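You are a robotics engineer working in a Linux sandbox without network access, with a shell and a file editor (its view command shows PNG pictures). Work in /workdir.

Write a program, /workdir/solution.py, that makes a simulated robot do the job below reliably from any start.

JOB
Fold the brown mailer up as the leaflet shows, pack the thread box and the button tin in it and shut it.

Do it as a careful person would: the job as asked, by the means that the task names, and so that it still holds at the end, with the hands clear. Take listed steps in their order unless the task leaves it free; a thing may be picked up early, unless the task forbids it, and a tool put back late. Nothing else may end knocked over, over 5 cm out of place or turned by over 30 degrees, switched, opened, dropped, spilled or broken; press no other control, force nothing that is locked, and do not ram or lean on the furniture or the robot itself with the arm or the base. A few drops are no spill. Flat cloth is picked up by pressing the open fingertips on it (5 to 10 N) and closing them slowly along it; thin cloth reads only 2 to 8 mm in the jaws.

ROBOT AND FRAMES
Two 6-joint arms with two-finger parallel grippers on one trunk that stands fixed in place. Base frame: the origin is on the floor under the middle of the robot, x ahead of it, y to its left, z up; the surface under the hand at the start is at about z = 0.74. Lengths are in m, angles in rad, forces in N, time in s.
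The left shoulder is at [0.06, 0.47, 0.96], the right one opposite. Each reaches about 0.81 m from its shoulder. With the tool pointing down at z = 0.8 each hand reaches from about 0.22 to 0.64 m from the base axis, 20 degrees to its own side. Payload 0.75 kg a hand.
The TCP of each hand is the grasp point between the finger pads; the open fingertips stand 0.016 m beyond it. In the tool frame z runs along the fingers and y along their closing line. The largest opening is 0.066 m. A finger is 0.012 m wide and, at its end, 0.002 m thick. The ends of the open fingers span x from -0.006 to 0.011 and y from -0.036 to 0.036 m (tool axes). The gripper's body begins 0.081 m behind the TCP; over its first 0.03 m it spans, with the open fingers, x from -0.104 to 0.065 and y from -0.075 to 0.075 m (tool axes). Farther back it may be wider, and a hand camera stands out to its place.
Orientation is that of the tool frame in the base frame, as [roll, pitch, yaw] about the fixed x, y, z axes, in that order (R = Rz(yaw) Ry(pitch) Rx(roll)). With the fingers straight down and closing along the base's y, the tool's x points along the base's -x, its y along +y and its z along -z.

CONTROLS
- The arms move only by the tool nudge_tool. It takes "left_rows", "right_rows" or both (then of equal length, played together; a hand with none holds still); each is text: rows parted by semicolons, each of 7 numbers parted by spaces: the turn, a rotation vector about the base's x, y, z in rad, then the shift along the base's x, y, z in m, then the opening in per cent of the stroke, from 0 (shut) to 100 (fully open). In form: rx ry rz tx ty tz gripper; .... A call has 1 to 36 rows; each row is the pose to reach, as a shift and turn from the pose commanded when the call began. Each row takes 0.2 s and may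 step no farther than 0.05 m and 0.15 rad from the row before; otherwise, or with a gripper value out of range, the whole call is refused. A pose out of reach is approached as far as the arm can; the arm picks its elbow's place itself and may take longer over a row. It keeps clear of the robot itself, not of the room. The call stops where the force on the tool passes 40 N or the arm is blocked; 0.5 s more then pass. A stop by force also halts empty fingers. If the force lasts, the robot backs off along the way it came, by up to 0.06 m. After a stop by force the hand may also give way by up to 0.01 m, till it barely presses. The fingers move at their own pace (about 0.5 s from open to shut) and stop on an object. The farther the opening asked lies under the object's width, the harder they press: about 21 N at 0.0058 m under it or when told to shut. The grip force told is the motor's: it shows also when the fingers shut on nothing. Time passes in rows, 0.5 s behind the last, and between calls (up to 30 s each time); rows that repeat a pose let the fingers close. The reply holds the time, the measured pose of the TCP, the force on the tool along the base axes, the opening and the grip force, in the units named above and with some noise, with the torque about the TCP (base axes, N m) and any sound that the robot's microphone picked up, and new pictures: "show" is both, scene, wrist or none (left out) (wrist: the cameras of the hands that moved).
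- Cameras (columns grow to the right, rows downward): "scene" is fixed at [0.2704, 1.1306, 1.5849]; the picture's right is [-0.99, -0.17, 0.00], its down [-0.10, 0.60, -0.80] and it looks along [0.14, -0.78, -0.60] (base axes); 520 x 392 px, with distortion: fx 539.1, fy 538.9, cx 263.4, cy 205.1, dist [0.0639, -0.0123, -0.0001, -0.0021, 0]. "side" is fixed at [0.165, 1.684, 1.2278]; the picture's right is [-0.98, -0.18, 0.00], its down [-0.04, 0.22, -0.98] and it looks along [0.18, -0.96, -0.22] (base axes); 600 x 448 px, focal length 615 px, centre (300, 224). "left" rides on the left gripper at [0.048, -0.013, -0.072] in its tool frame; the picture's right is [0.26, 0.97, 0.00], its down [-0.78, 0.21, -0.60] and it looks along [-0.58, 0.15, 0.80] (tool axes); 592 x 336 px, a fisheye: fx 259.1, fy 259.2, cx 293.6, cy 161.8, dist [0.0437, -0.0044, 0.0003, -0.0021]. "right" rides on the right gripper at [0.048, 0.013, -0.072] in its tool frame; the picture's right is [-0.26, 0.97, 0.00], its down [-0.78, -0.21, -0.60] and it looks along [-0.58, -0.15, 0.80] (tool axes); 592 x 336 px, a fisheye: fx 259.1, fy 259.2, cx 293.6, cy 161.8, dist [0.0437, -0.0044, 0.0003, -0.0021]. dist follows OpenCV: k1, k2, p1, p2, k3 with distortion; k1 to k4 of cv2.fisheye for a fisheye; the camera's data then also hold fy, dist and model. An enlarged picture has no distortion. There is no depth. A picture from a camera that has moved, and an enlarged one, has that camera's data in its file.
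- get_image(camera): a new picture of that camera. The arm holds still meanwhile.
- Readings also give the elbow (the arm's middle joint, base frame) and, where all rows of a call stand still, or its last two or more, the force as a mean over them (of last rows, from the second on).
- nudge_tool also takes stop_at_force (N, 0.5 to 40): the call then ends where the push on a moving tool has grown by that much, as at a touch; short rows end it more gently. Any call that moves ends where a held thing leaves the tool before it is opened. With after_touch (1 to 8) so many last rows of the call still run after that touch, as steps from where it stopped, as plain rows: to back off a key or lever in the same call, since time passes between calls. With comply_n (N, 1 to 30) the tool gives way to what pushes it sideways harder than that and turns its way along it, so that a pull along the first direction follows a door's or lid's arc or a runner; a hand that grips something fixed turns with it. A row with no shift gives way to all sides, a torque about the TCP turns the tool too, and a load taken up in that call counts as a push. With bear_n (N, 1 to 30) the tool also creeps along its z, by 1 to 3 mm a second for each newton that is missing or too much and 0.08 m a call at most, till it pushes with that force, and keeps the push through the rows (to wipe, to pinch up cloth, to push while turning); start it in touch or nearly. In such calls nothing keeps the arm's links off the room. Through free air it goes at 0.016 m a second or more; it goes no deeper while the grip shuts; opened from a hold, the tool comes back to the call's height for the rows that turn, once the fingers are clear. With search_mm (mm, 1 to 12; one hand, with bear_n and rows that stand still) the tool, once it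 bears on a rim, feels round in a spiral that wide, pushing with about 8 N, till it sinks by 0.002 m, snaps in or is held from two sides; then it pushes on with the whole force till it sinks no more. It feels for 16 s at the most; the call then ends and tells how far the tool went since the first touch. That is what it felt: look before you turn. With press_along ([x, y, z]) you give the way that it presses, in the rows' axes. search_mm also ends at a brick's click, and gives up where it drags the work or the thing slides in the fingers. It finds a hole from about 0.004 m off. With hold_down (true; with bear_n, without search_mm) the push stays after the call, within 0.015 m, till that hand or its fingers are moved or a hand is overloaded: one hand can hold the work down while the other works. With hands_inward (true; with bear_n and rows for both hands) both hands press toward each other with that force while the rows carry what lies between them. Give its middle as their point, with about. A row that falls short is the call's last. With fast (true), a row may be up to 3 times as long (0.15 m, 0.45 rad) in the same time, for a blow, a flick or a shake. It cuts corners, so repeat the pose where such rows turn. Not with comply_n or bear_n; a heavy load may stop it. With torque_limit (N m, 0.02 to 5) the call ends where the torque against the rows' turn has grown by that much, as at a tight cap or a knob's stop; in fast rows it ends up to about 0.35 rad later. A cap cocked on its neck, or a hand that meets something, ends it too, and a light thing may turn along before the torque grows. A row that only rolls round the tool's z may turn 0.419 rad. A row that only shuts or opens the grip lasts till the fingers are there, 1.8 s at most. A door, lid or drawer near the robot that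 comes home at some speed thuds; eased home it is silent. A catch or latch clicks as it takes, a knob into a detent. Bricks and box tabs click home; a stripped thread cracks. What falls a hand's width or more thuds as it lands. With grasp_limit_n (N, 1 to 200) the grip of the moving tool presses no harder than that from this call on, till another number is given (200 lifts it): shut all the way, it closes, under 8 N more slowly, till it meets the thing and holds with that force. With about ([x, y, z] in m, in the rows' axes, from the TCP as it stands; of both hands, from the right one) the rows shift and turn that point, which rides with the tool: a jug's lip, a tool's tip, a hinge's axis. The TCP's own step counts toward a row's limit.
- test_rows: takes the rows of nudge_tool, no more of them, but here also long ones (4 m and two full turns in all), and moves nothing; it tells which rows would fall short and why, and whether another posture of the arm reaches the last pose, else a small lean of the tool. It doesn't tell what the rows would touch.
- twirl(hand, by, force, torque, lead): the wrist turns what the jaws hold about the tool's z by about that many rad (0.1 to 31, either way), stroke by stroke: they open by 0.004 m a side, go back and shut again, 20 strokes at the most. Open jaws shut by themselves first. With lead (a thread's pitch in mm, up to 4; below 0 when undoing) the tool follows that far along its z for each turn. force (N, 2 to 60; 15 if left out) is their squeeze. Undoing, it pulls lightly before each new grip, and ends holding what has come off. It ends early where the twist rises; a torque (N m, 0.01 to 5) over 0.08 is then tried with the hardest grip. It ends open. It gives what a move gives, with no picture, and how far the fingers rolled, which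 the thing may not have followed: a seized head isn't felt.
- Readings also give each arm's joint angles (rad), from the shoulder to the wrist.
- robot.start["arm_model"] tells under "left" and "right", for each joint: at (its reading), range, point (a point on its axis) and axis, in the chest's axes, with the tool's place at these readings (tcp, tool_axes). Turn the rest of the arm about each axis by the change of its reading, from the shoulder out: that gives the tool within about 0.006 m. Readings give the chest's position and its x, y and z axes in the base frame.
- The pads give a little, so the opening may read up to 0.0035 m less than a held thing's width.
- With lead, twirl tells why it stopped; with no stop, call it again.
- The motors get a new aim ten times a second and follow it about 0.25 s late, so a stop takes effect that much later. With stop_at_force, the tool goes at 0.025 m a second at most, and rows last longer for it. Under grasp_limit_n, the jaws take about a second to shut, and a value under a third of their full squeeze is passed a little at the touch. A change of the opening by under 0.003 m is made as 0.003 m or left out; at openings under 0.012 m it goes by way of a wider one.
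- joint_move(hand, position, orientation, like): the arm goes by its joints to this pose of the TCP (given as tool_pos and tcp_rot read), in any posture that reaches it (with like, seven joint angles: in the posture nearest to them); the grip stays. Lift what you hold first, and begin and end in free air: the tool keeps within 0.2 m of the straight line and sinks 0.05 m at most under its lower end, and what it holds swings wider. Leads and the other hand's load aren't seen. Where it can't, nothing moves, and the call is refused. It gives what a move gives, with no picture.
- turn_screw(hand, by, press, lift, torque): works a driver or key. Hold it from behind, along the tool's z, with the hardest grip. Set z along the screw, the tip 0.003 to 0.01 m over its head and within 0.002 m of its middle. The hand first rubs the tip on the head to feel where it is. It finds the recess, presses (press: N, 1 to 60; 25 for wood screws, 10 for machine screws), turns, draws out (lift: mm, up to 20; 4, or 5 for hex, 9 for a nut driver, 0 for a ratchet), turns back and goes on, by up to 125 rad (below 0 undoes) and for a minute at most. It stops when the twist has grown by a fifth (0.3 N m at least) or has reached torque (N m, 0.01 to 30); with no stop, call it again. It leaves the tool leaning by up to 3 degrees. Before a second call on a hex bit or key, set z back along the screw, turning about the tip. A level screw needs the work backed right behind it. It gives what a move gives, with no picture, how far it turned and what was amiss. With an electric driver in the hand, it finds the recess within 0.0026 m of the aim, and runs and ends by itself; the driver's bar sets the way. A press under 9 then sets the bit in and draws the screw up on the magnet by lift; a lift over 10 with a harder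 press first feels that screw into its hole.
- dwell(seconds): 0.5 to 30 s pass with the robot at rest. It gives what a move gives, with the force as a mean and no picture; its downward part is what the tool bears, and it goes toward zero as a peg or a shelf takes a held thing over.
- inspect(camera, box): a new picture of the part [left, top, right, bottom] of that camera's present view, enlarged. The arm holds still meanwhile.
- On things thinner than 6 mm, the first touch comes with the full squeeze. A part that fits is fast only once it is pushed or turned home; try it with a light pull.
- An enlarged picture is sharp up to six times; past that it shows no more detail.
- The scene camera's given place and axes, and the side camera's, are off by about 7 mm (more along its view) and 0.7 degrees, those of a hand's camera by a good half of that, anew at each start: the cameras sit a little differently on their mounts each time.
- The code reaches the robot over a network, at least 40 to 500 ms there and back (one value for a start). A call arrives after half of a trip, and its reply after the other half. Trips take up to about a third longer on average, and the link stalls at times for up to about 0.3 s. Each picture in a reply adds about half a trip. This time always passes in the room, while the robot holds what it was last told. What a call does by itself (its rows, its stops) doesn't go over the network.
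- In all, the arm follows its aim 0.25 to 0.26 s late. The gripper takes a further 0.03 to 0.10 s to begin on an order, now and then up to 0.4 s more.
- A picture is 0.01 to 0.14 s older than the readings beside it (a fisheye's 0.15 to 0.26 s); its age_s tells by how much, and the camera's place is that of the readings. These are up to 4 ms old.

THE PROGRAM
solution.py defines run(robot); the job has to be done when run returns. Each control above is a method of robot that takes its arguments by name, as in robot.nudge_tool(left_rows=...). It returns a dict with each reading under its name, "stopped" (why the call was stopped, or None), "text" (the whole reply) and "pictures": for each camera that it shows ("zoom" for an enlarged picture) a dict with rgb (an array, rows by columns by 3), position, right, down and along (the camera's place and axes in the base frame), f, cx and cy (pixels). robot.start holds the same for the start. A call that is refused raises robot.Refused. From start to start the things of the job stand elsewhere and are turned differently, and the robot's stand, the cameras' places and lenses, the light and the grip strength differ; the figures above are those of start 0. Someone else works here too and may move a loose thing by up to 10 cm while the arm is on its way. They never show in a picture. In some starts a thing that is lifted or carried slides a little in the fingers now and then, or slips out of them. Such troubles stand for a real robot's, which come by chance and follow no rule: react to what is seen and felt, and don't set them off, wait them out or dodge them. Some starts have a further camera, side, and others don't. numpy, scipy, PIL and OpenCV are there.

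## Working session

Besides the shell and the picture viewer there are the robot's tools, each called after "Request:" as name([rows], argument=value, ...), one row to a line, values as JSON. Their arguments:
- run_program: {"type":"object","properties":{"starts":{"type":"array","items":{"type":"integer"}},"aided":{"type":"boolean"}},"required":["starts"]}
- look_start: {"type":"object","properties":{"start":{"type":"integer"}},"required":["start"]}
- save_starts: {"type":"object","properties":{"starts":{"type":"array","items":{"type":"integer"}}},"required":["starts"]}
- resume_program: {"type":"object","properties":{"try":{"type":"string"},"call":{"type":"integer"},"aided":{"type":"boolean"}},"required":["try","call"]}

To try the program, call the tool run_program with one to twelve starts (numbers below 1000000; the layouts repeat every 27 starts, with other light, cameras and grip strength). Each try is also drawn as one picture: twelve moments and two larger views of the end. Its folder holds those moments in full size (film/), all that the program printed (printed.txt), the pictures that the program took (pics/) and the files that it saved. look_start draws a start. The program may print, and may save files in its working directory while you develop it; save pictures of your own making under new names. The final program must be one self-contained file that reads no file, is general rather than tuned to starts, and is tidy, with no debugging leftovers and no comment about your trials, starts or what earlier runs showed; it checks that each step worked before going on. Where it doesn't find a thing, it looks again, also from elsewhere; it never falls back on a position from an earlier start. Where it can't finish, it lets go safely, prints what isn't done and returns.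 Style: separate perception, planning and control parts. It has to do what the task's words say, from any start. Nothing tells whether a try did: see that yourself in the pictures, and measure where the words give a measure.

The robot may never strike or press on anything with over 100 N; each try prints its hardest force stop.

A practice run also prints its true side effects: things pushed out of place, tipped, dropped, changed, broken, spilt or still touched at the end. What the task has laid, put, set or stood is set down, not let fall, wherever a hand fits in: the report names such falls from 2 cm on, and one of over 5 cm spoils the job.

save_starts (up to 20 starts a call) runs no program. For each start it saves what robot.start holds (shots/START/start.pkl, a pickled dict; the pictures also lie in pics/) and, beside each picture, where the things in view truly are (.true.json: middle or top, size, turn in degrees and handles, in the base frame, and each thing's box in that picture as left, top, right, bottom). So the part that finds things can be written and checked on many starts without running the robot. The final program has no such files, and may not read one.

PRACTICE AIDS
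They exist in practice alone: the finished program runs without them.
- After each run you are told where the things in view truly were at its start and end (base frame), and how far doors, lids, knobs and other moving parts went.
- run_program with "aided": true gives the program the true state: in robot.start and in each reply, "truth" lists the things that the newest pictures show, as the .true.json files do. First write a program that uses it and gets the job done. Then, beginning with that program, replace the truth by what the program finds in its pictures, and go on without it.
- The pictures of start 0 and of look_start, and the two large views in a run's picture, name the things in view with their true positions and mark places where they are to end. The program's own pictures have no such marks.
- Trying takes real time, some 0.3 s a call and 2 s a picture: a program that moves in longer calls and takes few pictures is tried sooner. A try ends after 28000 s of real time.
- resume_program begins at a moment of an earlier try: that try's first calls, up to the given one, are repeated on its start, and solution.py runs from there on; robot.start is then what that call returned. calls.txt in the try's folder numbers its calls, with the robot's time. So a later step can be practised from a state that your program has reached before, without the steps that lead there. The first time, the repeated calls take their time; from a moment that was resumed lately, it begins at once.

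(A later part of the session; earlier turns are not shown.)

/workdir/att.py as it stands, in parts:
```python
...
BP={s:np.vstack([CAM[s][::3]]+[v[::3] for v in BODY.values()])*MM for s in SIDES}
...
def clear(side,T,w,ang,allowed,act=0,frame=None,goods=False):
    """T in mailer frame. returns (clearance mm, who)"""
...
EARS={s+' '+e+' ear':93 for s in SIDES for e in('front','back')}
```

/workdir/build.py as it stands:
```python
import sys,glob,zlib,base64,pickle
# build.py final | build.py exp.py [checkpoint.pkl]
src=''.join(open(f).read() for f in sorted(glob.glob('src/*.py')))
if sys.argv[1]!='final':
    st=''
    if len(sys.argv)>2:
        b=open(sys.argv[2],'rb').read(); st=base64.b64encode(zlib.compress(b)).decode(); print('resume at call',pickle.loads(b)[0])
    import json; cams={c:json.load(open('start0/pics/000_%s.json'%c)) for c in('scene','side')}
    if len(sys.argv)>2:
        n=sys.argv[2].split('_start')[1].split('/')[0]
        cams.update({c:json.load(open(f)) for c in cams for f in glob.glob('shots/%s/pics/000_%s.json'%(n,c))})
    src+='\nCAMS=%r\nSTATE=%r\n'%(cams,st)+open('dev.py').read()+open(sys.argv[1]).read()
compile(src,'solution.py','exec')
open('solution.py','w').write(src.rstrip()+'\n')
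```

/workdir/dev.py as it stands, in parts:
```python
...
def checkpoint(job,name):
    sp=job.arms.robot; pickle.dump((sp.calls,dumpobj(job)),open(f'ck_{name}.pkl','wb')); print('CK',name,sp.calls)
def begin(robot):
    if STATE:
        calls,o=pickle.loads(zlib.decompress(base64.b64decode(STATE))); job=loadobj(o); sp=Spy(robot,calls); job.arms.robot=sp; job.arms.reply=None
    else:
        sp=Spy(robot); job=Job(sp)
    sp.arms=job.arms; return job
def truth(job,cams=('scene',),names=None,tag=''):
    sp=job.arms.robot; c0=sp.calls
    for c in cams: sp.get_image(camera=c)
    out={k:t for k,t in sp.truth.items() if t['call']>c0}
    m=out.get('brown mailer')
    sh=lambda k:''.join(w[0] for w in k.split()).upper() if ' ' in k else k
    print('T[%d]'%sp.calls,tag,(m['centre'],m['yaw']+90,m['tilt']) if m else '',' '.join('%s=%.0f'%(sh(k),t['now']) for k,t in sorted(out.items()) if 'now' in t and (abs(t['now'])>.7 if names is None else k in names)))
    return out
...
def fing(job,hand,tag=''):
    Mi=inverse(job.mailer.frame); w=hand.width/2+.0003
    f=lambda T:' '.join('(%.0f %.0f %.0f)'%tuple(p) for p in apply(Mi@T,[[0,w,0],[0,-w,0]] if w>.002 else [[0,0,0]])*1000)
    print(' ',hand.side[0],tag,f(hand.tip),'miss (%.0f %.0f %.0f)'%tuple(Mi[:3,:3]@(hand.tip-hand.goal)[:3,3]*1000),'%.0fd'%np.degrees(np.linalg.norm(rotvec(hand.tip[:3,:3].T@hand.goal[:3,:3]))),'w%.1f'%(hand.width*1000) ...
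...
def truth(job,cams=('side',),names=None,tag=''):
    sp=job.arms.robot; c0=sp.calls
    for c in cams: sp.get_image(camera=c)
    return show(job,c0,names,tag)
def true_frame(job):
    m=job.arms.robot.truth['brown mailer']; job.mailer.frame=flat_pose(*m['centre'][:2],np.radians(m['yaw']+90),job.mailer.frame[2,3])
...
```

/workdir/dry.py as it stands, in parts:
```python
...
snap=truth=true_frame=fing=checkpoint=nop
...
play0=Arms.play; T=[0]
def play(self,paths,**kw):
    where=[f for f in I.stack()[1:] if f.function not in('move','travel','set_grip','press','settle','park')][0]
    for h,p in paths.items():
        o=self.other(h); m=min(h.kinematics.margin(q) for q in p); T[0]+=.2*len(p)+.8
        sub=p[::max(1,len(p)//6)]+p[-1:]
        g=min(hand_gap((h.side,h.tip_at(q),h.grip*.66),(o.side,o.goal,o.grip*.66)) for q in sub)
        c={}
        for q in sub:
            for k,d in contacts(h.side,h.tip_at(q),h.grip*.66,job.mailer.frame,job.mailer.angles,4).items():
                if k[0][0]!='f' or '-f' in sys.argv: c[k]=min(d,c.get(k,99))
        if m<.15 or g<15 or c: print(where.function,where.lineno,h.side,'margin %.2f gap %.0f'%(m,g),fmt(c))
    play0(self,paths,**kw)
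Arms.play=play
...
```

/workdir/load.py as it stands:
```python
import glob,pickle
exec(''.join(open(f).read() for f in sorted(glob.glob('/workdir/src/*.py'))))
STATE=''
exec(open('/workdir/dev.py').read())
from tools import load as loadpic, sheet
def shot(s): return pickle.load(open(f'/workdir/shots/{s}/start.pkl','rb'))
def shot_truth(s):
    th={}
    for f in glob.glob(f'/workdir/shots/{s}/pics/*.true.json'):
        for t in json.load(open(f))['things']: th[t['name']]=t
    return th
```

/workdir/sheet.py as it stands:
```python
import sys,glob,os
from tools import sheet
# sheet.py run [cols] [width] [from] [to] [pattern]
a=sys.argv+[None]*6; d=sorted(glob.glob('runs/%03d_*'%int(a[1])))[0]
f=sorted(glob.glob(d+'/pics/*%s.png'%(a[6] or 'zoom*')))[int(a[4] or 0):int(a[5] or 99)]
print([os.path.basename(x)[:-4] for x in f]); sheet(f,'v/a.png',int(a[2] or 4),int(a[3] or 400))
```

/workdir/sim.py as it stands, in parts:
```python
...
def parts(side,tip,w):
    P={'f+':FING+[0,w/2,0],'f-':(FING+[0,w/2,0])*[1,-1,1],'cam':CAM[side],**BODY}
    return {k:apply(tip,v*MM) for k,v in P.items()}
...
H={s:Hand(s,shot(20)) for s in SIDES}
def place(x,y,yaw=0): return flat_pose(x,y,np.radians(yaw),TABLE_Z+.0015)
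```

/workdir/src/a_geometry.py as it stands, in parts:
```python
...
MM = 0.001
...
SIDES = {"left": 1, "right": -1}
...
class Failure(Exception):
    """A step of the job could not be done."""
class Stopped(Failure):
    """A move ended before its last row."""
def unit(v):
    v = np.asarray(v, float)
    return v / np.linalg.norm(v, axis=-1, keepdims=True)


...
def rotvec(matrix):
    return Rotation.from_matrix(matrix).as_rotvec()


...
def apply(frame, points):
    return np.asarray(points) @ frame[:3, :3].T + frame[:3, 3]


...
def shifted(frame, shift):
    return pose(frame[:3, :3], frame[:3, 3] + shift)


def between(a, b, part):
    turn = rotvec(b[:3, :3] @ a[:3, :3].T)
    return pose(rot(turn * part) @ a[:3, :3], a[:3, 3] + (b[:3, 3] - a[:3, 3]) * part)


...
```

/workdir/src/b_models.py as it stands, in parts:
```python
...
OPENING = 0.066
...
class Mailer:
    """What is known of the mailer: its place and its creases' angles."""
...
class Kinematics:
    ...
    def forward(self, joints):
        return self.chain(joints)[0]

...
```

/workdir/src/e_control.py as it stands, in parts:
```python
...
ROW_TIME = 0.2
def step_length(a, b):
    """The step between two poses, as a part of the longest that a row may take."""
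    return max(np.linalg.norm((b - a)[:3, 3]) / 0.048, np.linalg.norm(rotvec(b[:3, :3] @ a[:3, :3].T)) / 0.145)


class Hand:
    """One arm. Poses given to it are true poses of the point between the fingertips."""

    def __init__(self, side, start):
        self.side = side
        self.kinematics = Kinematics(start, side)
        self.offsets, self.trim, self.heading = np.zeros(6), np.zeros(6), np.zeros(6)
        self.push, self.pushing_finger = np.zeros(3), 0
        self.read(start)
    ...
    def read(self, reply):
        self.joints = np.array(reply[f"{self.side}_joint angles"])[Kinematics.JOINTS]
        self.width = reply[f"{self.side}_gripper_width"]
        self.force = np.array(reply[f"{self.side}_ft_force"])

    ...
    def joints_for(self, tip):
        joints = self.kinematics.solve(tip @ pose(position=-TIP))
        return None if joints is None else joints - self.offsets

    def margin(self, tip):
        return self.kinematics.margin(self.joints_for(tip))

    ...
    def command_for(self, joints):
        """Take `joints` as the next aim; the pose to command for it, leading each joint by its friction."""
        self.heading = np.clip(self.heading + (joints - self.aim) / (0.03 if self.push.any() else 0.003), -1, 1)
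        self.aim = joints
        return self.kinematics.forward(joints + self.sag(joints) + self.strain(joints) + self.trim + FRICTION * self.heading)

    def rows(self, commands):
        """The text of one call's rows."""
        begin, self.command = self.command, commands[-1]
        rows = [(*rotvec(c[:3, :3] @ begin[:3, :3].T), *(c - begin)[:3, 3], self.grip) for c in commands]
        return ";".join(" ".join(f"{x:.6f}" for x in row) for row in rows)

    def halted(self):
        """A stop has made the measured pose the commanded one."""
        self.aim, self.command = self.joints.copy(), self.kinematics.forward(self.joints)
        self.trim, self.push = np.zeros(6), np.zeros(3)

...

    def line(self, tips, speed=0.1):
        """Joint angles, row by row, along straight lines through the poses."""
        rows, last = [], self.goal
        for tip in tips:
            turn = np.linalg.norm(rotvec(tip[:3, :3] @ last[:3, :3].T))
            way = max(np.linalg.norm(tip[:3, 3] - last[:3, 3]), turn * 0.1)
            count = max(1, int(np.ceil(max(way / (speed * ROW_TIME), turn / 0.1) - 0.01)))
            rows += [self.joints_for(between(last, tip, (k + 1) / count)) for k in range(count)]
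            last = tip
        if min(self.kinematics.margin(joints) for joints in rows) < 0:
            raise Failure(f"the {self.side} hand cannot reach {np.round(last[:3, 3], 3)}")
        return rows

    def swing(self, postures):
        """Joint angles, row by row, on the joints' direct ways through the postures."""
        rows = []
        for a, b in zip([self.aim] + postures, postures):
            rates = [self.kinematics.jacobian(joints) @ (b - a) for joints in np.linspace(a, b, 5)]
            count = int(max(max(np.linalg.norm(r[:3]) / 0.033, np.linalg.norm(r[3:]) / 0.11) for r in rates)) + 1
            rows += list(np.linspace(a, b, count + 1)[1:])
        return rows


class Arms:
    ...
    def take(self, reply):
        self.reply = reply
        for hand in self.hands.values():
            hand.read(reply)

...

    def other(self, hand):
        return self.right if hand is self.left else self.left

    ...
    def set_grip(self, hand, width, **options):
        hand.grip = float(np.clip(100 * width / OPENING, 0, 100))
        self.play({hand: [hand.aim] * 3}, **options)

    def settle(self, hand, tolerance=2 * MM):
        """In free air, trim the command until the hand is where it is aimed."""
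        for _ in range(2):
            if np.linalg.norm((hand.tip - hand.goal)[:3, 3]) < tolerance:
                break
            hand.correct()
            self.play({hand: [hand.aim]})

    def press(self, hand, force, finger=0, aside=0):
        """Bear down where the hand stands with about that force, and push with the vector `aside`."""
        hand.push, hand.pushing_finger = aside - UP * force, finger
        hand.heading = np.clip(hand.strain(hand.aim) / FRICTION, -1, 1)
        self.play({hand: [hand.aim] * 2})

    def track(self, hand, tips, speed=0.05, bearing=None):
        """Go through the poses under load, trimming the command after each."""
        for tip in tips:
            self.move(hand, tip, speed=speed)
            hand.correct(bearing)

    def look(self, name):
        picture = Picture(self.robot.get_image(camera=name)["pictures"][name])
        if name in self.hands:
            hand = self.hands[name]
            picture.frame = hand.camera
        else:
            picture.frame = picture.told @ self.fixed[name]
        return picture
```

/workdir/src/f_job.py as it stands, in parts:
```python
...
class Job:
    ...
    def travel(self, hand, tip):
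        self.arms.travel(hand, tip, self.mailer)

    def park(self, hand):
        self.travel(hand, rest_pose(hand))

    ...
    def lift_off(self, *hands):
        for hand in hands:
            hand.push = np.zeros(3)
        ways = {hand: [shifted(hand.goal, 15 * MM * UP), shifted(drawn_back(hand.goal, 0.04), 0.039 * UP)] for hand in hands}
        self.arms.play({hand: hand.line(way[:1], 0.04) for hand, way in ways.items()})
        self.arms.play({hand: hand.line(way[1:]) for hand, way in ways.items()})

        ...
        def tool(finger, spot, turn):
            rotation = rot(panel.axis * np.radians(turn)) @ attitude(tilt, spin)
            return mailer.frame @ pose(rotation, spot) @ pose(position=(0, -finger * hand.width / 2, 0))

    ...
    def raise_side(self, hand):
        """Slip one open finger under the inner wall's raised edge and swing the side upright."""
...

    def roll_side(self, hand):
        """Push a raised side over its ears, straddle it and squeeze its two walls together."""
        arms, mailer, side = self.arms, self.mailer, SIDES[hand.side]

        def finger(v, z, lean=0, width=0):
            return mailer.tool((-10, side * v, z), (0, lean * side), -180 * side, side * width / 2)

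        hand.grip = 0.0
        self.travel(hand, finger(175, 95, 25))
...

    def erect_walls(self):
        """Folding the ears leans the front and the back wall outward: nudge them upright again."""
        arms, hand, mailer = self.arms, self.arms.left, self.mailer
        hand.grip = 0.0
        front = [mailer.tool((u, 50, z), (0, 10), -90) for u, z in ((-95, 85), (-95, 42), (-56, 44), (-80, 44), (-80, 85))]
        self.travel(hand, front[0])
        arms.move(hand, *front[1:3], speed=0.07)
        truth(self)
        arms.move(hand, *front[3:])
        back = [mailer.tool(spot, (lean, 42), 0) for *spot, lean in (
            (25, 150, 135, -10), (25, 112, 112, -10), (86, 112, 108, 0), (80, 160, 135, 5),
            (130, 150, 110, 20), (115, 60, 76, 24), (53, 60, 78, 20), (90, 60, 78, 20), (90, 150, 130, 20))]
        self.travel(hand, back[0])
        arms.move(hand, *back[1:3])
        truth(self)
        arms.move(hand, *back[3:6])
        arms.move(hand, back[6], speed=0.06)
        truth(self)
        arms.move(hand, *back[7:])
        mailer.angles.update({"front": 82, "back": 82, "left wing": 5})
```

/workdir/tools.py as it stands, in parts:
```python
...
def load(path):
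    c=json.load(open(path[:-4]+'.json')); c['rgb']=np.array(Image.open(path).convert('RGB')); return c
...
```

Request:
resume_program(try="045_start20", call=251, aided=true)

```text
start 20: the program ran to its end; ended at 602 s after 66 calls; force stops 0; side effects: parcel right inner is still touched; picture: runs/048_start20/film.png
truly, at the start (base frame, m): brown mailer middle [0.335, 0.095, 0.741], turned -80.0 degrees; thread box middle [0.421, -0.202, 0.753], turned 24.0 degrees; brown mailer inside top [0.339, 0.095, 0.743], turned -80.0 degrees; button tin middle [0.461, -0.277, 0.752], turned 38.0 degrees; brown mailer back wall middle [0.415, 0.109, 0.741], turned to -0.0 degrees (shut 90.0, open 0.0); brown mailer front wall middle [0.256, 0.08, 0.741], turned to -0.0 degrees (shut 90.0, open 0.0); brown mailer left outer wall middle [0.314, 0.211, 0.741], turned to -0.0 degrees (shut 90.0, open 0.0); brown mailer right outer wall middle [0.356, -0.022, 0.741], turned to -0.0 degrees (shut 90.0, open 0.0); brown mailer left back ear middle [0.394, 0.214, 0.741], turned to 0.0 degrees (shut 90.0, open 0.0); brown mailer left front ear middle [0.238, 0.186, 0.741], turned to -0.0 degrees (shut 90.0, open 0.0); brown mailer right back ear middle [0.432, 0.003, 0.741], turned to 0.0 degrees (shut 90.0, open 0.0); brown mailer right front ear middle [0.276, -0.025, 0.741], turned to -0.0 degrees (shut 90.0, open 0.0); brown mailer left wall top middle [0.308, 0.243, 0.741], turned to -0.0 degrees (shut 90.0, open 0.0); brown mailer right wall top middle [0.362, -0.054, 0.741], turned to -0.0 degrees (shut 90.0, open 0.0); brown mailer lid middle [0.493, 0.123, 0.741], turned to -0.0 degrees (shut 90.0, open 0.0); brown mailer left inner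 wall middle [0.303, 0.275, 0.741], turned to -0.0 degrees (shut 90.0, open 0.0)
truly, at the end (base frame, m): brown mailer middle [0.353, 0.091, 0.741], turned -90.0 degrees; thread box middle [0.421, -0.202, 0.753], turned 24.0 degrees; brown mailer inside top [0.357, 0.091, 0.743], turned -90.0 degrees; button tin middle [0.461, -0.277, 0.752], turned 38.0 degrees; brown mailer right inner wall middle [0.353, 0.028, 0.8], turned to 11.6 degrees (shut 90.0, open 0.0); brown mailer right wall top middle [0.353, -0.003, 0.8], turned to 90.5 degrees (shut 90.0, open 0.0); brown mailer right front ear middle [0.318, 0.017, 0.771], turned to 119.6 degrees (shut 90.0, open 0.0); brown mailer right outer wall middle [0.353, -0.002, 0.771], turned to 80.4 degrees (shut 90.0, open 0.0); brown mailer right back ear middle [0.389, 0.019, 0.771], turned to 124.4 degrees (shut 90.0, open 0.0); brown mailer front wall middle [0.299, 0.091, 0.771], turned to 84.6 degrees (shut 90.0, open 0.0); brown mailer right lid wing middle [0.415, -0.007, 0.85], turned to 0.4 degrees (shut 90.0, open 0.0); brown mailer lid middle [0.415, 0.091, 0.85], turned to -0.9 degrees (shut 90.0, open 0.0); brown mailer back wall middle [0.407, 0.091, 0.771], turned to 84.6 degrees (shut 90.0, open 0.0); brown mailer tuck flap middle [0.424, 0.091, 0.925], turned to 0.0 degrees (shut 90.0, open 0.0); brown mailer left back ear middle [0.385, 0.174, 0.772], turned to 95.0 degrees (shut 90.0, open 0.0); brown mailer left front ear middle [0.321, 0.179, 0.772], turned to 83.2 degrees (shut 90.0, open 0.0)
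truly, parts that move: brown mailer back wall turns from 90 (shut) to 0 (open) degrees: -0 at the start, -0 to 92.8 on the way, 84.6 at the end; brown mailer front wall turns from 90 (shut) to 0 (open) degrees: -0 at the start, -0 to 92.7 on the way, 84.6 at the end; brown mailer left outer wall turns from 90 (shut) to 0 (open) degrees: -0 at the start, -0 to -0 on the way, 0 at the end; brown mailer right outer wall turns from 90 (shut) to 0 (open) degrees: -0 at the start, -0 to 94.4 on the way, 80.4 at the end; brown mailer left back ear turns from 90 (shut) to 0 (open) degrees: 0 at the start, 0 to 95.3 on the way, 95 at the end; brown mailer left front ear turns from 90 (shut) to 0 (open) degrees: -0 at the start, -0 to 96 on the way, 83.2 at the end; brown mailer right back ear turns from 90 (shut) to 0 (open) degrees: 0 at the start, 0 to 165.1 on the way, 124.4 at the end; brown mailer right front ear turns from 90 (shut) to 0 (open) degrees: -0 at the start, -0 to 137 on the way, 119.6 at the end
=96 RBE=99 RFE=100 RIW=4
T[264]  (363 224 741 y-4 t0) FW=82 LBE=95 LLW=15 RBE=99 RFE=100 RIW=4
T[267]  (362 224 742 y-4 t0) BW=93 LBE=95 LFE=96 LLW=15 lid=3 RBE=99 RFE=100 RIW=4
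T[269]  (362 224 742 y-4 t0) BW=83 FW=82 LBE=95 LLW=15 RBE=99 RFE=100 RIW=4
CK erect 269
T[278]  (360 222 741 y-4 t0) BW=82 FW=82 LBE=95 LFE=85 LLW=15 RBE=99 RFE=100
  r in (-5 -157 43) (-6 -207 -1) miss (5 -2 -0) 1d w65.8 F(-5 -10 7) T[282]  (360 222 741 y-4 t0) BW=82 FW=82 LBE=95 LFE=85 LLW=15 RBE=99 RFE=100 RIW=6
  r up (-8 -32 130) (-8 -82 86) miss (2 -3 -2) 1d w66.0 F(-8 -17 2) T[285]  (360 222 741 y-4 t0) BW=82 FW=82 LBE=95 LFE=85 RBE=99 RFE=100 RIW=10 ROW=91 RWT=7
T[288]  (359 222 741 y-4 t0) BW=82 FW=82 LBE=95 LFE=85 LLW=15 RFE=100 RIW=7
T[292]  (356 100 741 y-1 t0) BW=75 FW=82 LBE=95 LFE=84 LLW=15 RBE=99 RFE=99 ROW=46
CK rup 292
  r a (-9 -77 86) miss (1 -5 -0) 1d w0.0 F(-6 -11 1) T[295]  (355 100 741 y-1 t0) BW=75 FW=81 LBE=95 LFE=84 RBE=103 RFE=118 RIW=14 ROW=93 RWT=11
  r b (-6 -44 64) miss (4 -1 2) 1d w0.0 F(-6 -10 4) T[297]  (355 101 741 y-1 t0) BW=75 FW=81 LBE=95 LFE=84 RBE=110 RFE=130 RIW=17 ROW=94 RWT=66
T[300]  (354 104 741 y0 t0) BW=75 FW=81 LBE=95 LFE=83 RBE=107 RFE=112 RIW=16 ROW=93 RWT=68
CK half 300
  r c (-10 -103 61) (-11 -44 61) miss (-0 -1 -1) 1d w57.9 F(5 11 -1) T[304]  (350 93 741 y0 t0) BW=75 FW=81 LBE=95 LFE=83 RBE=81 RFE=100 RIW=15 ROW=59 RWT=89
  r 58 (-10 -98 60) (-11 -39 61) miss (-0 3 13) 1d w58.2 F(-7 -10 16) T[306]  (351 93 741 y0 t0) BW=75 FW=81 LBE=95 LFE=83 RBE=91 RFE=100 RIW=13 ROW=62 RWT=92
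  r 47 (-10 -83 60) (-11 -36 62) miss (-1 9 19) 2d w47.1 F(-7 -11 15) T[308]  (351 93 741 y0 t0) BW=80 FW=83 LBE=95 LFE=83 RBE=132 RFE=115 RIW=11 ROW=77 RWT=91
  r 42 (-10 -78 59) (-10 -36 61) miss (0 13 30) 3d w41.7 F(-1 4 26) T[310]  (351 93 741 y0 t0) BW=85 FW=86 LBE=95 LFE=83 RBE=149 RFE=128 RIW=11 ROW=82 RWT=91
  r 33 (-10 -75 58) (-11 -42 60) miss (-1 16 35) 4d w32.3 F(3 10 21) T[312]  (351 93 741 y0 t0) BW=90 FW=88 LBE=95 LFE=83 RBE=162 RFE=137 RIW=11 ROW=84 RWT=91
  r 22 (-10 -71 59) (-10 -49 60) miss (0 20 38) 5d w21.5 F(4 14 21) T[314]  (352 96 741 y0 t0) BW=89 FW=88 LBE=95 LFE=83 RBE=161 RFE=136 RIW=11 ROW=84 RWT=91
  r sq (-9 -67 58) miss (1 18 38) 5d w0.0 F(1 8 24) T[316]  (353 100 741 y0 t0) BW=91 FW=88 LBE=95 LFE=83 RBE=165 RFE=137 RIW=10 ROW=85 RWT=90
FAILURE a move fell short: , approached as far as the arm can: row 1 (row 1: the arm can't take that pose from this posture; short by 0.0 m and 0.07 rad)
right joints allow a tu
CK end 317
```

```bash
cd /workdir; python - <<'E'
import pickle
log=pickle.load(open('runs/048_start20/log.pkl','rb'))
print(log[-1]['r']['text'][:1500]); print(log[-1]['kw'])
log=pickle.load(open('runs/047_start20/log.pkl','rb'))
print(log[-1]['r']['text'][:700])
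E
tail -3 runs/048_start20/calls.txt | cut -c1-400; python sheet.py 48 4 400 1 9
```

```text
t: 601.4
left_tool_pos: [0.3426, 0.3327, 1.0056]
left_tcp_rot: [3.102, -0.002, 2.593]
left_ft_force: [2.3, 0.0, -1.1]
left_mean force: [1.36, -0.42, -1.29]
left_torque: [-0.04, -0.02, -0.01]
left_gripper_width: 0.0
left_grip_force: 24.6
left_joint angles: [0.478, -0.131, 0.0, 1.902, -0.04, 1.37, -0.063]
left_elbow: [0.078, 0.4609, 1.2649]
right_tool_pos: [0.3413, 0.0381, 0.8195]
right_tcp_rot: [-3.053, -0.049, 0.045]
right_ft_force: [-0.8, -0.3, 2.1]
right_mean force: [-1.42, -2.11, 2.14]
right_torque: [0.21, -0.02, -0.03]
right_gripper_width: 0.03
right_grip_force: 0.0
right_joint angles: [1.063, 0.899, 0.0, 0.949, 0.005, 1.19, -2.128]
right_elbow: [0.1919, -0.232, 1.1001]
right hand out of reach, approached as far as the arm can: row 1 (row 1: the arm can't take that pose from this posture; short by 0.0 m and 0.07 rad)
right joints allow a turn about the tool's z of: [5.061, -0.873]
chest position: [-0.0001, 0.0, 0.9599]
chest axes: [[1.0, 0.0, 0.0], [0.0, 1.0, 0.0], [0.0, 0.0, 1.0]]
{}
t: 544.1
left_tool_pos: [0.3425, 0.333, 1.0048]
left_tcp_rot: [3.106, -0.007, 2.59]
left_ft_force: [-1.4, 1.2, -1.4]
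left_torque: [-0.02, -0.25, -0.02]
left_gripper_width: 0.0
left_grip_force: 25.4
left_joint angles: [0.475, -0.127, 0.0, 1.902, -0.035, 1.372, -0.072]
left_elbow: [0.0791, 0.4602, 1.265]
right_tool_pos: [0.3482, 0.0292, 0.7934]
right_tcp_rot: [-3.114, -0.019, 0.049]
right_ft_force: [1.2, 0.6, 0.5]
right_torque: [0.16, 0.04, -0.02]
right_gripper_width: 0.0329
right_grip_force: 0.1
right_joint angles: [1.047, 0.979, 0.0, 0.88, -0.002, 1.25, -2.143]
right_elbow: [0.201, -0.226, 1.0779]
right joints allow a turn about the tool's z of: [5.061, -0.873]
chest position: [-0.0001, 0.0,
315 598.3 s nudge_tool
316 598.7 s inspect
317 601.4 s nudge_tool
['325_zoom', '363_zoom', '365_zoom', '367_zoom', '369_zoom', '371_zoom', '373_zoom', '375_zoom']
```

View /workdir/v/a.png

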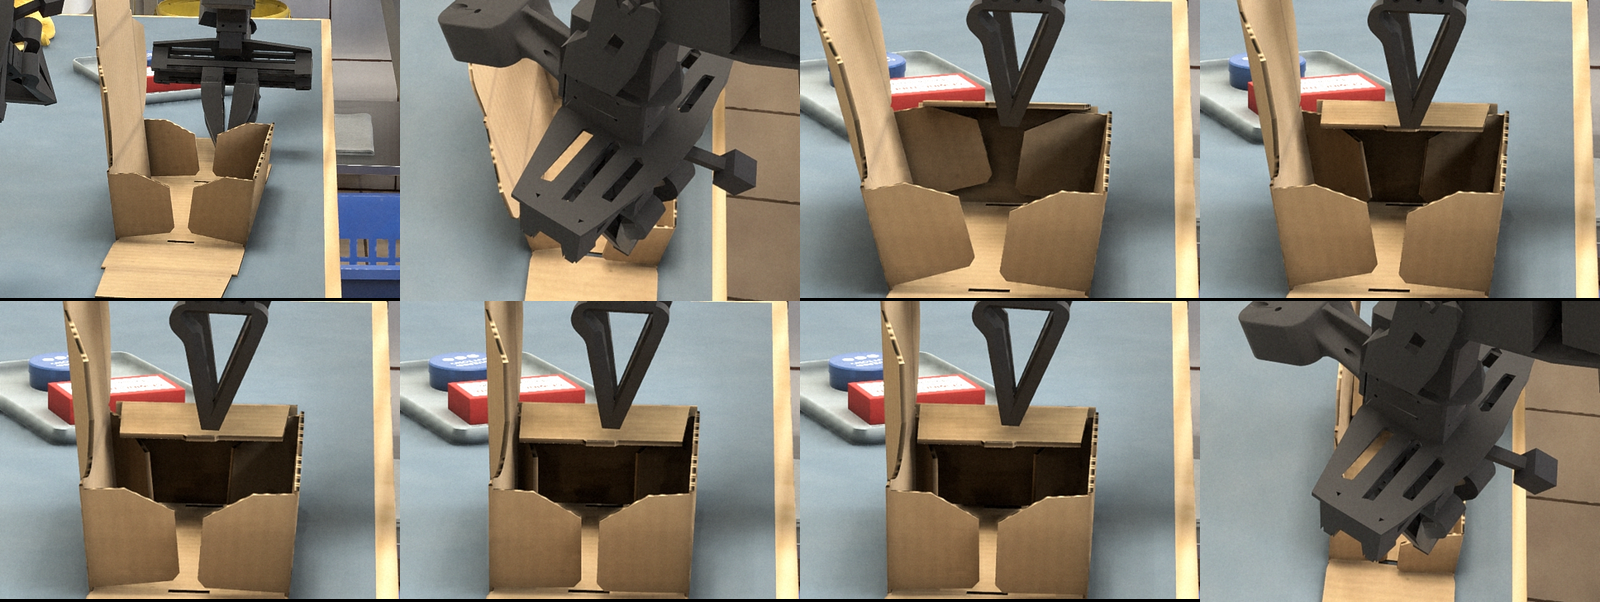

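```bash
cd /workdir
cat > e2.py <<'E'
from att import *
import sys
side=sys.argv[1]; s=SIDES[side]; other='left' if s<0 else 'right'
ang={'front':84,'back':84,'left wing':20,**EARS}
if side=='right': ang.update({'right outer':90,'right top':90,'right inner':90})
Z=Mailer(np.eye(4))
path=[(54,94,25,56),(44,78,25,55),(44,61,25,52),(46,45,20,47),(55.5,31,12,36),(66.6,24,5,24),(79.7,21,-2,10)]
W=[np.vstack(list(parts(other,Z.tool((-8,-s*v,z),(0,-s*le),180*s,-s*w/2),w).values()))[::3] for v,z,le,w in path]
W.append(np.vstack(list(parts(other,Z.tool((-10,-s*82,87),(0,-s*42),0,-s*33.3),66).values()))[::3])
tree=cKDTree(np.vstack(W)); res=[]
frames=[place(.355,.10)]+([place(.355,.215)] if s>0 else [])
for lu,lv,sp in itertools.product((-12,0,12),(0,8,16,24),range(-210,121,20)):
  T=Z.tool((0,s*35,2),(lu,s*lv),s*sp)
  mg=min(H[side].margin(f@T) for f in frames)
  if mg<.15: continue
  for u,v in itertools.product((-25,-10,5),(25,35,45,55)):
    T=Z.tool((u,s*v,2),(lu,s*lv),s*sp)
    g=tree.query(apply(T,BP[side]),distance_upper_bound=.04)[0].min()*1000
    if g<6: continue
    c=clear(side,T,0,ang,(),0,frames[0]); res.append((min(g-3,c[0]),u,v,lu,lv,sp,mg,min(g,40),c[0],c[1]))
for r in sorted(res,reverse=True)[:14]: print('%.0f at (%d,%d) lean (%d,%d) spin %d margin %.2f gap %.0f cl %.0f %s'%r)
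E
python e2.py left > a1.txt 2>&1 & python e2.py right > a2.txt; wait; cat a1.txt; echo; cat a2.txt
```

```text
2 at (-25,35) lean (0,16) spin 90 margin 0.39 gap 6 cl 2 LFE
1 at (-25,25) lean (0,24) spin 90 margin 0.39 gap 7 cl 1 LW
1 at (-25,25) lean (0,24) spin -50 margin 0.39 gap 6 cl 1 front
-1 at (-25,45) lean (0,8) spin 110 margin 0.45 gap 8 cl -1 front
-1 at (-10,45) lean (12,16) spin -150 margin 0.49 gap 7 cl -1 lid
-1 at (-10,55) lean (12,8) spin -150 margin 0.54 gap 6 cl -1 LW
-1 at (5,25) lean (0,24) spin 90 margin 0.39 gap 6 cl -1 LW
-1 at (5,25) lean (0,16) spin 110 margin 0.39 gap 12 cl -1 LW
-1 at (-10,45) lean (12,8) spin 110 margin 0.55 gap 20 cl -1 lid
-1 at (-10,35) lean (12,8) spin 110 margin 0.55 gap 10 cl -1 lid
-1 at (-10,45) lean (0,16) spin -130 margin 0.39 gap 11 cl -1 lid
-1 at (-10,35) lean (0,16) spin -130 margin 0.39 gap 7 cl -1 lid
-1 at (-10,55) lean (12,0) spin 110 margin 0.46 gap 15 cl -1 lid
-1 at (-25,25) lean (12,24) spin -130 margin 0.59 gap 9 cl -1 lid

1 at (-25,25) lean (0,24) spin 90 margin 0.30 gap 6 cl 1 RI
1 at (-10,25) lean (-12,24) spin 90 margin 0.36 gap 6 cl 1 RI
0 at (-25,35) lean (0,16) spin 90 margin 0.23 gap 6 cl 0 RI
-1 at (-10,25) lean (12,24) spin 90 margin 0.19 gap 8 cl -1 lid
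-1 at (-10,25) lean (-12,24) spin -50 margin 0.35 gap 7 cl -1 RI
-1 at (5,25) lean (-12,24) spin 90 margin 0.36 gap 6 cl -1 lid
-1 at (5,25) lean (-12,24) spin -130 margin 0.35 gap 7 cl -1 RI
-1 at (5,35) lean (0,16) spin 90 margin 0.23 gap 7 cl -1 RW
-1 at (5,25) lean (12,24) spin 90 margin 0.19 gap 15 cl -1 tuck
-1 at (-10,25) lean (0,24) spin 110 margin 0.30 gap 12 cl -1 RI
-1 at (5,25) lean (-12,24) spin -50 margin 0.35 gap 9 cl -1 RW
-1 at (5,35) lean (-12,24) spin -130 margin 0.35 gap 14 cl -1 RO
-1 at (-25,35) lean (12,24) spin -50 margin 0.18 gap 15 cl -1 lid
-1 at (-25,25) lean (12,24) spin -50 margin 0.18 gap 6 cl -1 lid
```

```bash
cd /workdir
python - <<'E'
s=open('src/e_control.py').read()
s=s.replace('''    def rows(self, commands):
        """The text of one call's rows."""
        begin, self.command = self.command, commands[-1]
        rows = [(*rotvec(c[:3, :3] @ begin[:3, :3].T), *(c - begin)[:3, 3], self.grip) for c in commands]
''','''    def rows(self, steps):
        """The text of one call's rows, from pairs of a pose to command and a grip."""
        begin, self.command = self.command, steps[-1][0]
        rows = [(*rotvec(c[:3, :3] @ begin[:3, :3].T), *(c - begin)[:3, 3], grip) for c, grip in steps]
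''')
a=s.index("    def line(self"); b=s.index("    def swing(self")
s=s[:a]+'''    def row_counts(self, tips, speed):
        counts = []
        for a, b in zip([self.goal, *tips], tips):
            turn = np.linalg.norm(rotvec(b[:3, :3] @ a[:3, :3].T))
            way = max(np.linalg.norm((b - a)[:3, 3]), turn * 0.1)
            counts.append(max(1, int(np.ceil(max(way / (speed * ROW_TIME), turn / 0.1) - 0.01))))
        return counts

    def line(self, tips, speed=0.1):
        """Joint angles, row by row, along straight lines through the poses."""
        rows = [self.joints_for(between(a, b, (k + 1) / count))
                for a, b, count in zip([self.goal, *tips], tips, self.row_counts(tips, speed)) for k in range(count)]
        if min(self.kinematics.margin(joints) for joints in rows) < 0:
            raise Failure(f"the {self.side} hand cannot reach {np.round(tips[-1][:3, 3], 3)}")
        return rows

'''+s[b:]
a=s.index("    def play(self"); b=s.index("    def other(self")
s=s[:a]+'''    def play(self, paths, grips=None, **options):
        """Run rows of joint angles; `paths` maps hands to their rows, `grips` gives a grip for each row."""
        steps = []
        for k in range(max(len(path) for path in paths.values())):
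            for hand in paths if grips is not None else ():
                hand.grip = grips[k]
            steps.append({hand: (hand.command_for(path[min(k, len(path) - 1)]), hand.grip) for hand, path in paths.items()})
        while steps:
            steps = short_steps({hand: hand.command for hand in paths}, steps)
            rows = {f"{hand.side}_rows": hand.rows([step[hand] for step in steps[:36]]) for hand in paths}
            self.take(self.robot.nudge_tool(**rows, **options))
            stopped, done = self.reply["stopped"] or "", 36
            if "left the tool" in stopped and "grasp_limit_n" not in options:
                done = int(stopped.split("row ")[1].split()[0])
                for hand in paths:
                    hand.command = hand.kinematics.forward(hand.joints)
                steps = steps + steps[-1:]
            elif stopped or "out of reach" in self.reply["text"]:
                for hand in paths:
                    hand.halted()
                raise Stopped(stopped or "a hand could not follow its way")
            steps = steps[done:]

    def move(self, hand, *tips, speed=0.1, widths=None, **options):
        """Go along straight lines through the poses, with the fingers `widths` apart at them."""
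        grips = None
        if widths is not None:
            ends = np.cumsum([0, *hand.row_counts(tips, speed)])
            grips = np.interp(np.arange(ends[-1]) + 1, ends, [hand.grip, *(100 * np.array(widths) / OPENING)]).clip(0, 100)
        self.play({hand: hand.line(tips, speed)}, grips, **options)

'''+s[b:]
s=s.replace('''class Hand:''','''def short_steps(commands, steps):
    """The steps (for each hand a pose and a grip), with the too long ones split."""
    out = []
    for step in steps:
        parts = int(max(step_length(commands[hand], step[hand][0]) for hand in step)) + 1
        out += [{hand: (between(commands[hand], goal, (i + 1) / parts), grip) for hand, (goal, grip) in step.items()}
                for i in range(parts)]
        commands = {hand: goal for hand, (goal, _) in step.items()}
    return out


class Hand:''')
a=s.index("    def track(self"); b=s.index("    def look(self")
s=s[:a]+s[b:]
open('src/e_control.py','w').write(s)

s=open('src/f_job.py').read()
a=s.index("    def roll_side(self"); b=s.index("    def erect_walls(self")
s=s[:a]+'''    def hold_floor(self, hand):
        """Straddle the hand's own side of the mailer and bear on the floor with the inner finger."""
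        arms, side = self.arms, SIDES[hand.side]
        high, over, down = (self.mailer.tool((-15, 52 * side, z), (0, -3.5 * side), -180 * side, 33.3 * side) for z in (80, 12, 2))
        hand.grip = 100.0
        self.travel(hand, high)
        arms.move(hand, over)
        arms.settle(hand)
        arms.move(hand, down, speed=0.02)
        arms.press(hand, 13, side)

    def roll_side(self, hand):
        """Push a raised side over its ears, straddle it and squeeze its two walls together."""
        arms, mailer, side = self.arms, self.mailer, SIDES[hand.side]

        def finger(v, z, lean, width):
            return mailer.tool((-8, side * v, z), (0, lean * side), -180 * side, side * width / 2)

        def follow(*way, **options):
            arms.move(hand, *(finger(*stop) for stop in way), widths=[stop[3] * MM for stop in way], **options)
            fing(self, hand, way[-1][:2]); snap(self, ('side',), .11)

        hand.grip = 56 / 0.66
        self.travel(hand, finger(195, 78, 25, 56))
        follow((130, 85, 25, 56), (90, 92, 25, 56), (66, 97, 25, 56), (54, 94, 25, 56), speed=0.07)
        follow((44, 78, 25, 55), (44, 61, 25, 52), speed=0.04)
        follow((46, 45, 20, 47), speed=0.03)
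        follow((55.5, 31, 12, 36), speed=0.03)
        follow((66.6, 24, 5, 24), speed=0.03)
        follow((79.7, 21, -2, 10), speed=0.03)
        arms.set_grip(hand, 0, grasp_limit_n=15)
        fing(self, hand, 'sq'); snap(self, ('side',), .11)
        arms.set_grip(hand, 0.03)
        arms.move(hand, finger(80, 90, 0, 10))
        mailer.angles.update({f"{hand.side} {panel}": 90 for panel in ("outer", "top", "inner")})

'''+s[b:]
open('src/f_job.py','w').write(s)
s=open('dry.py').read()
s=s.replace("def play(self,paths,**kw):","def play(self,paths,grips=None,**kw):").replace("play0(self,paths,**kw)","play0(self,paths,grips,**kw)").replace("'settle','park'","'settle','park','follow'")
open('dry.py','w').write(s)
E
cat > exp.py <<'E'
def experiment(job):
    A=job.arms; L,R=A.left,A.right; M=job.mailer
    job.lift_off(R); job.park(R)
    job.hold_floor(L); truth(job); true_frame(job)
    job.raise_side(R); truth(job); M.angles.update({'right outer':48,'right top':3,'right inner':7})
    job.park(R)
    d=np.array([.355,.095,M.frame[2,3]])-M.frame[:3,3]
    L.push+=4.5*unit(d); A.move(L,shifted(L.goal,d),speed=.05); M.frame=shifted(M.frame,d); A.press(L,13,1); truth(job); true_frame(job)
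    checkpoint(job,'rup')
    job.roll_side(R); snap(job)
    checkpoint(job,'rside')
E
python dry.py exp.py runs/048_start20/ck_erect.pkl;  python build.py exp.py runs/048_start20/ck_erect.pkl
```

```text
roll_side 1039 right margin 0.52 gap 45 rail/RI:-1
roll_side 1040 right margin 0.47 gap 40 rail/RI:-1
roll_side 1041 right margin 0.40 gap 22 rail/RI:-1
roll_side 1042 right margin 0.33 gap 13 rail/RI:-1
roll_side 1043 right margin 0.25 gap 8 
roll_side 1044 right margin 0.25 gap 8 
roll_side 1046 right margin 0.25 gap 8 
roll_side 1047 right margin 0.29 gap 11 
done 63 s
resume at call 269
```

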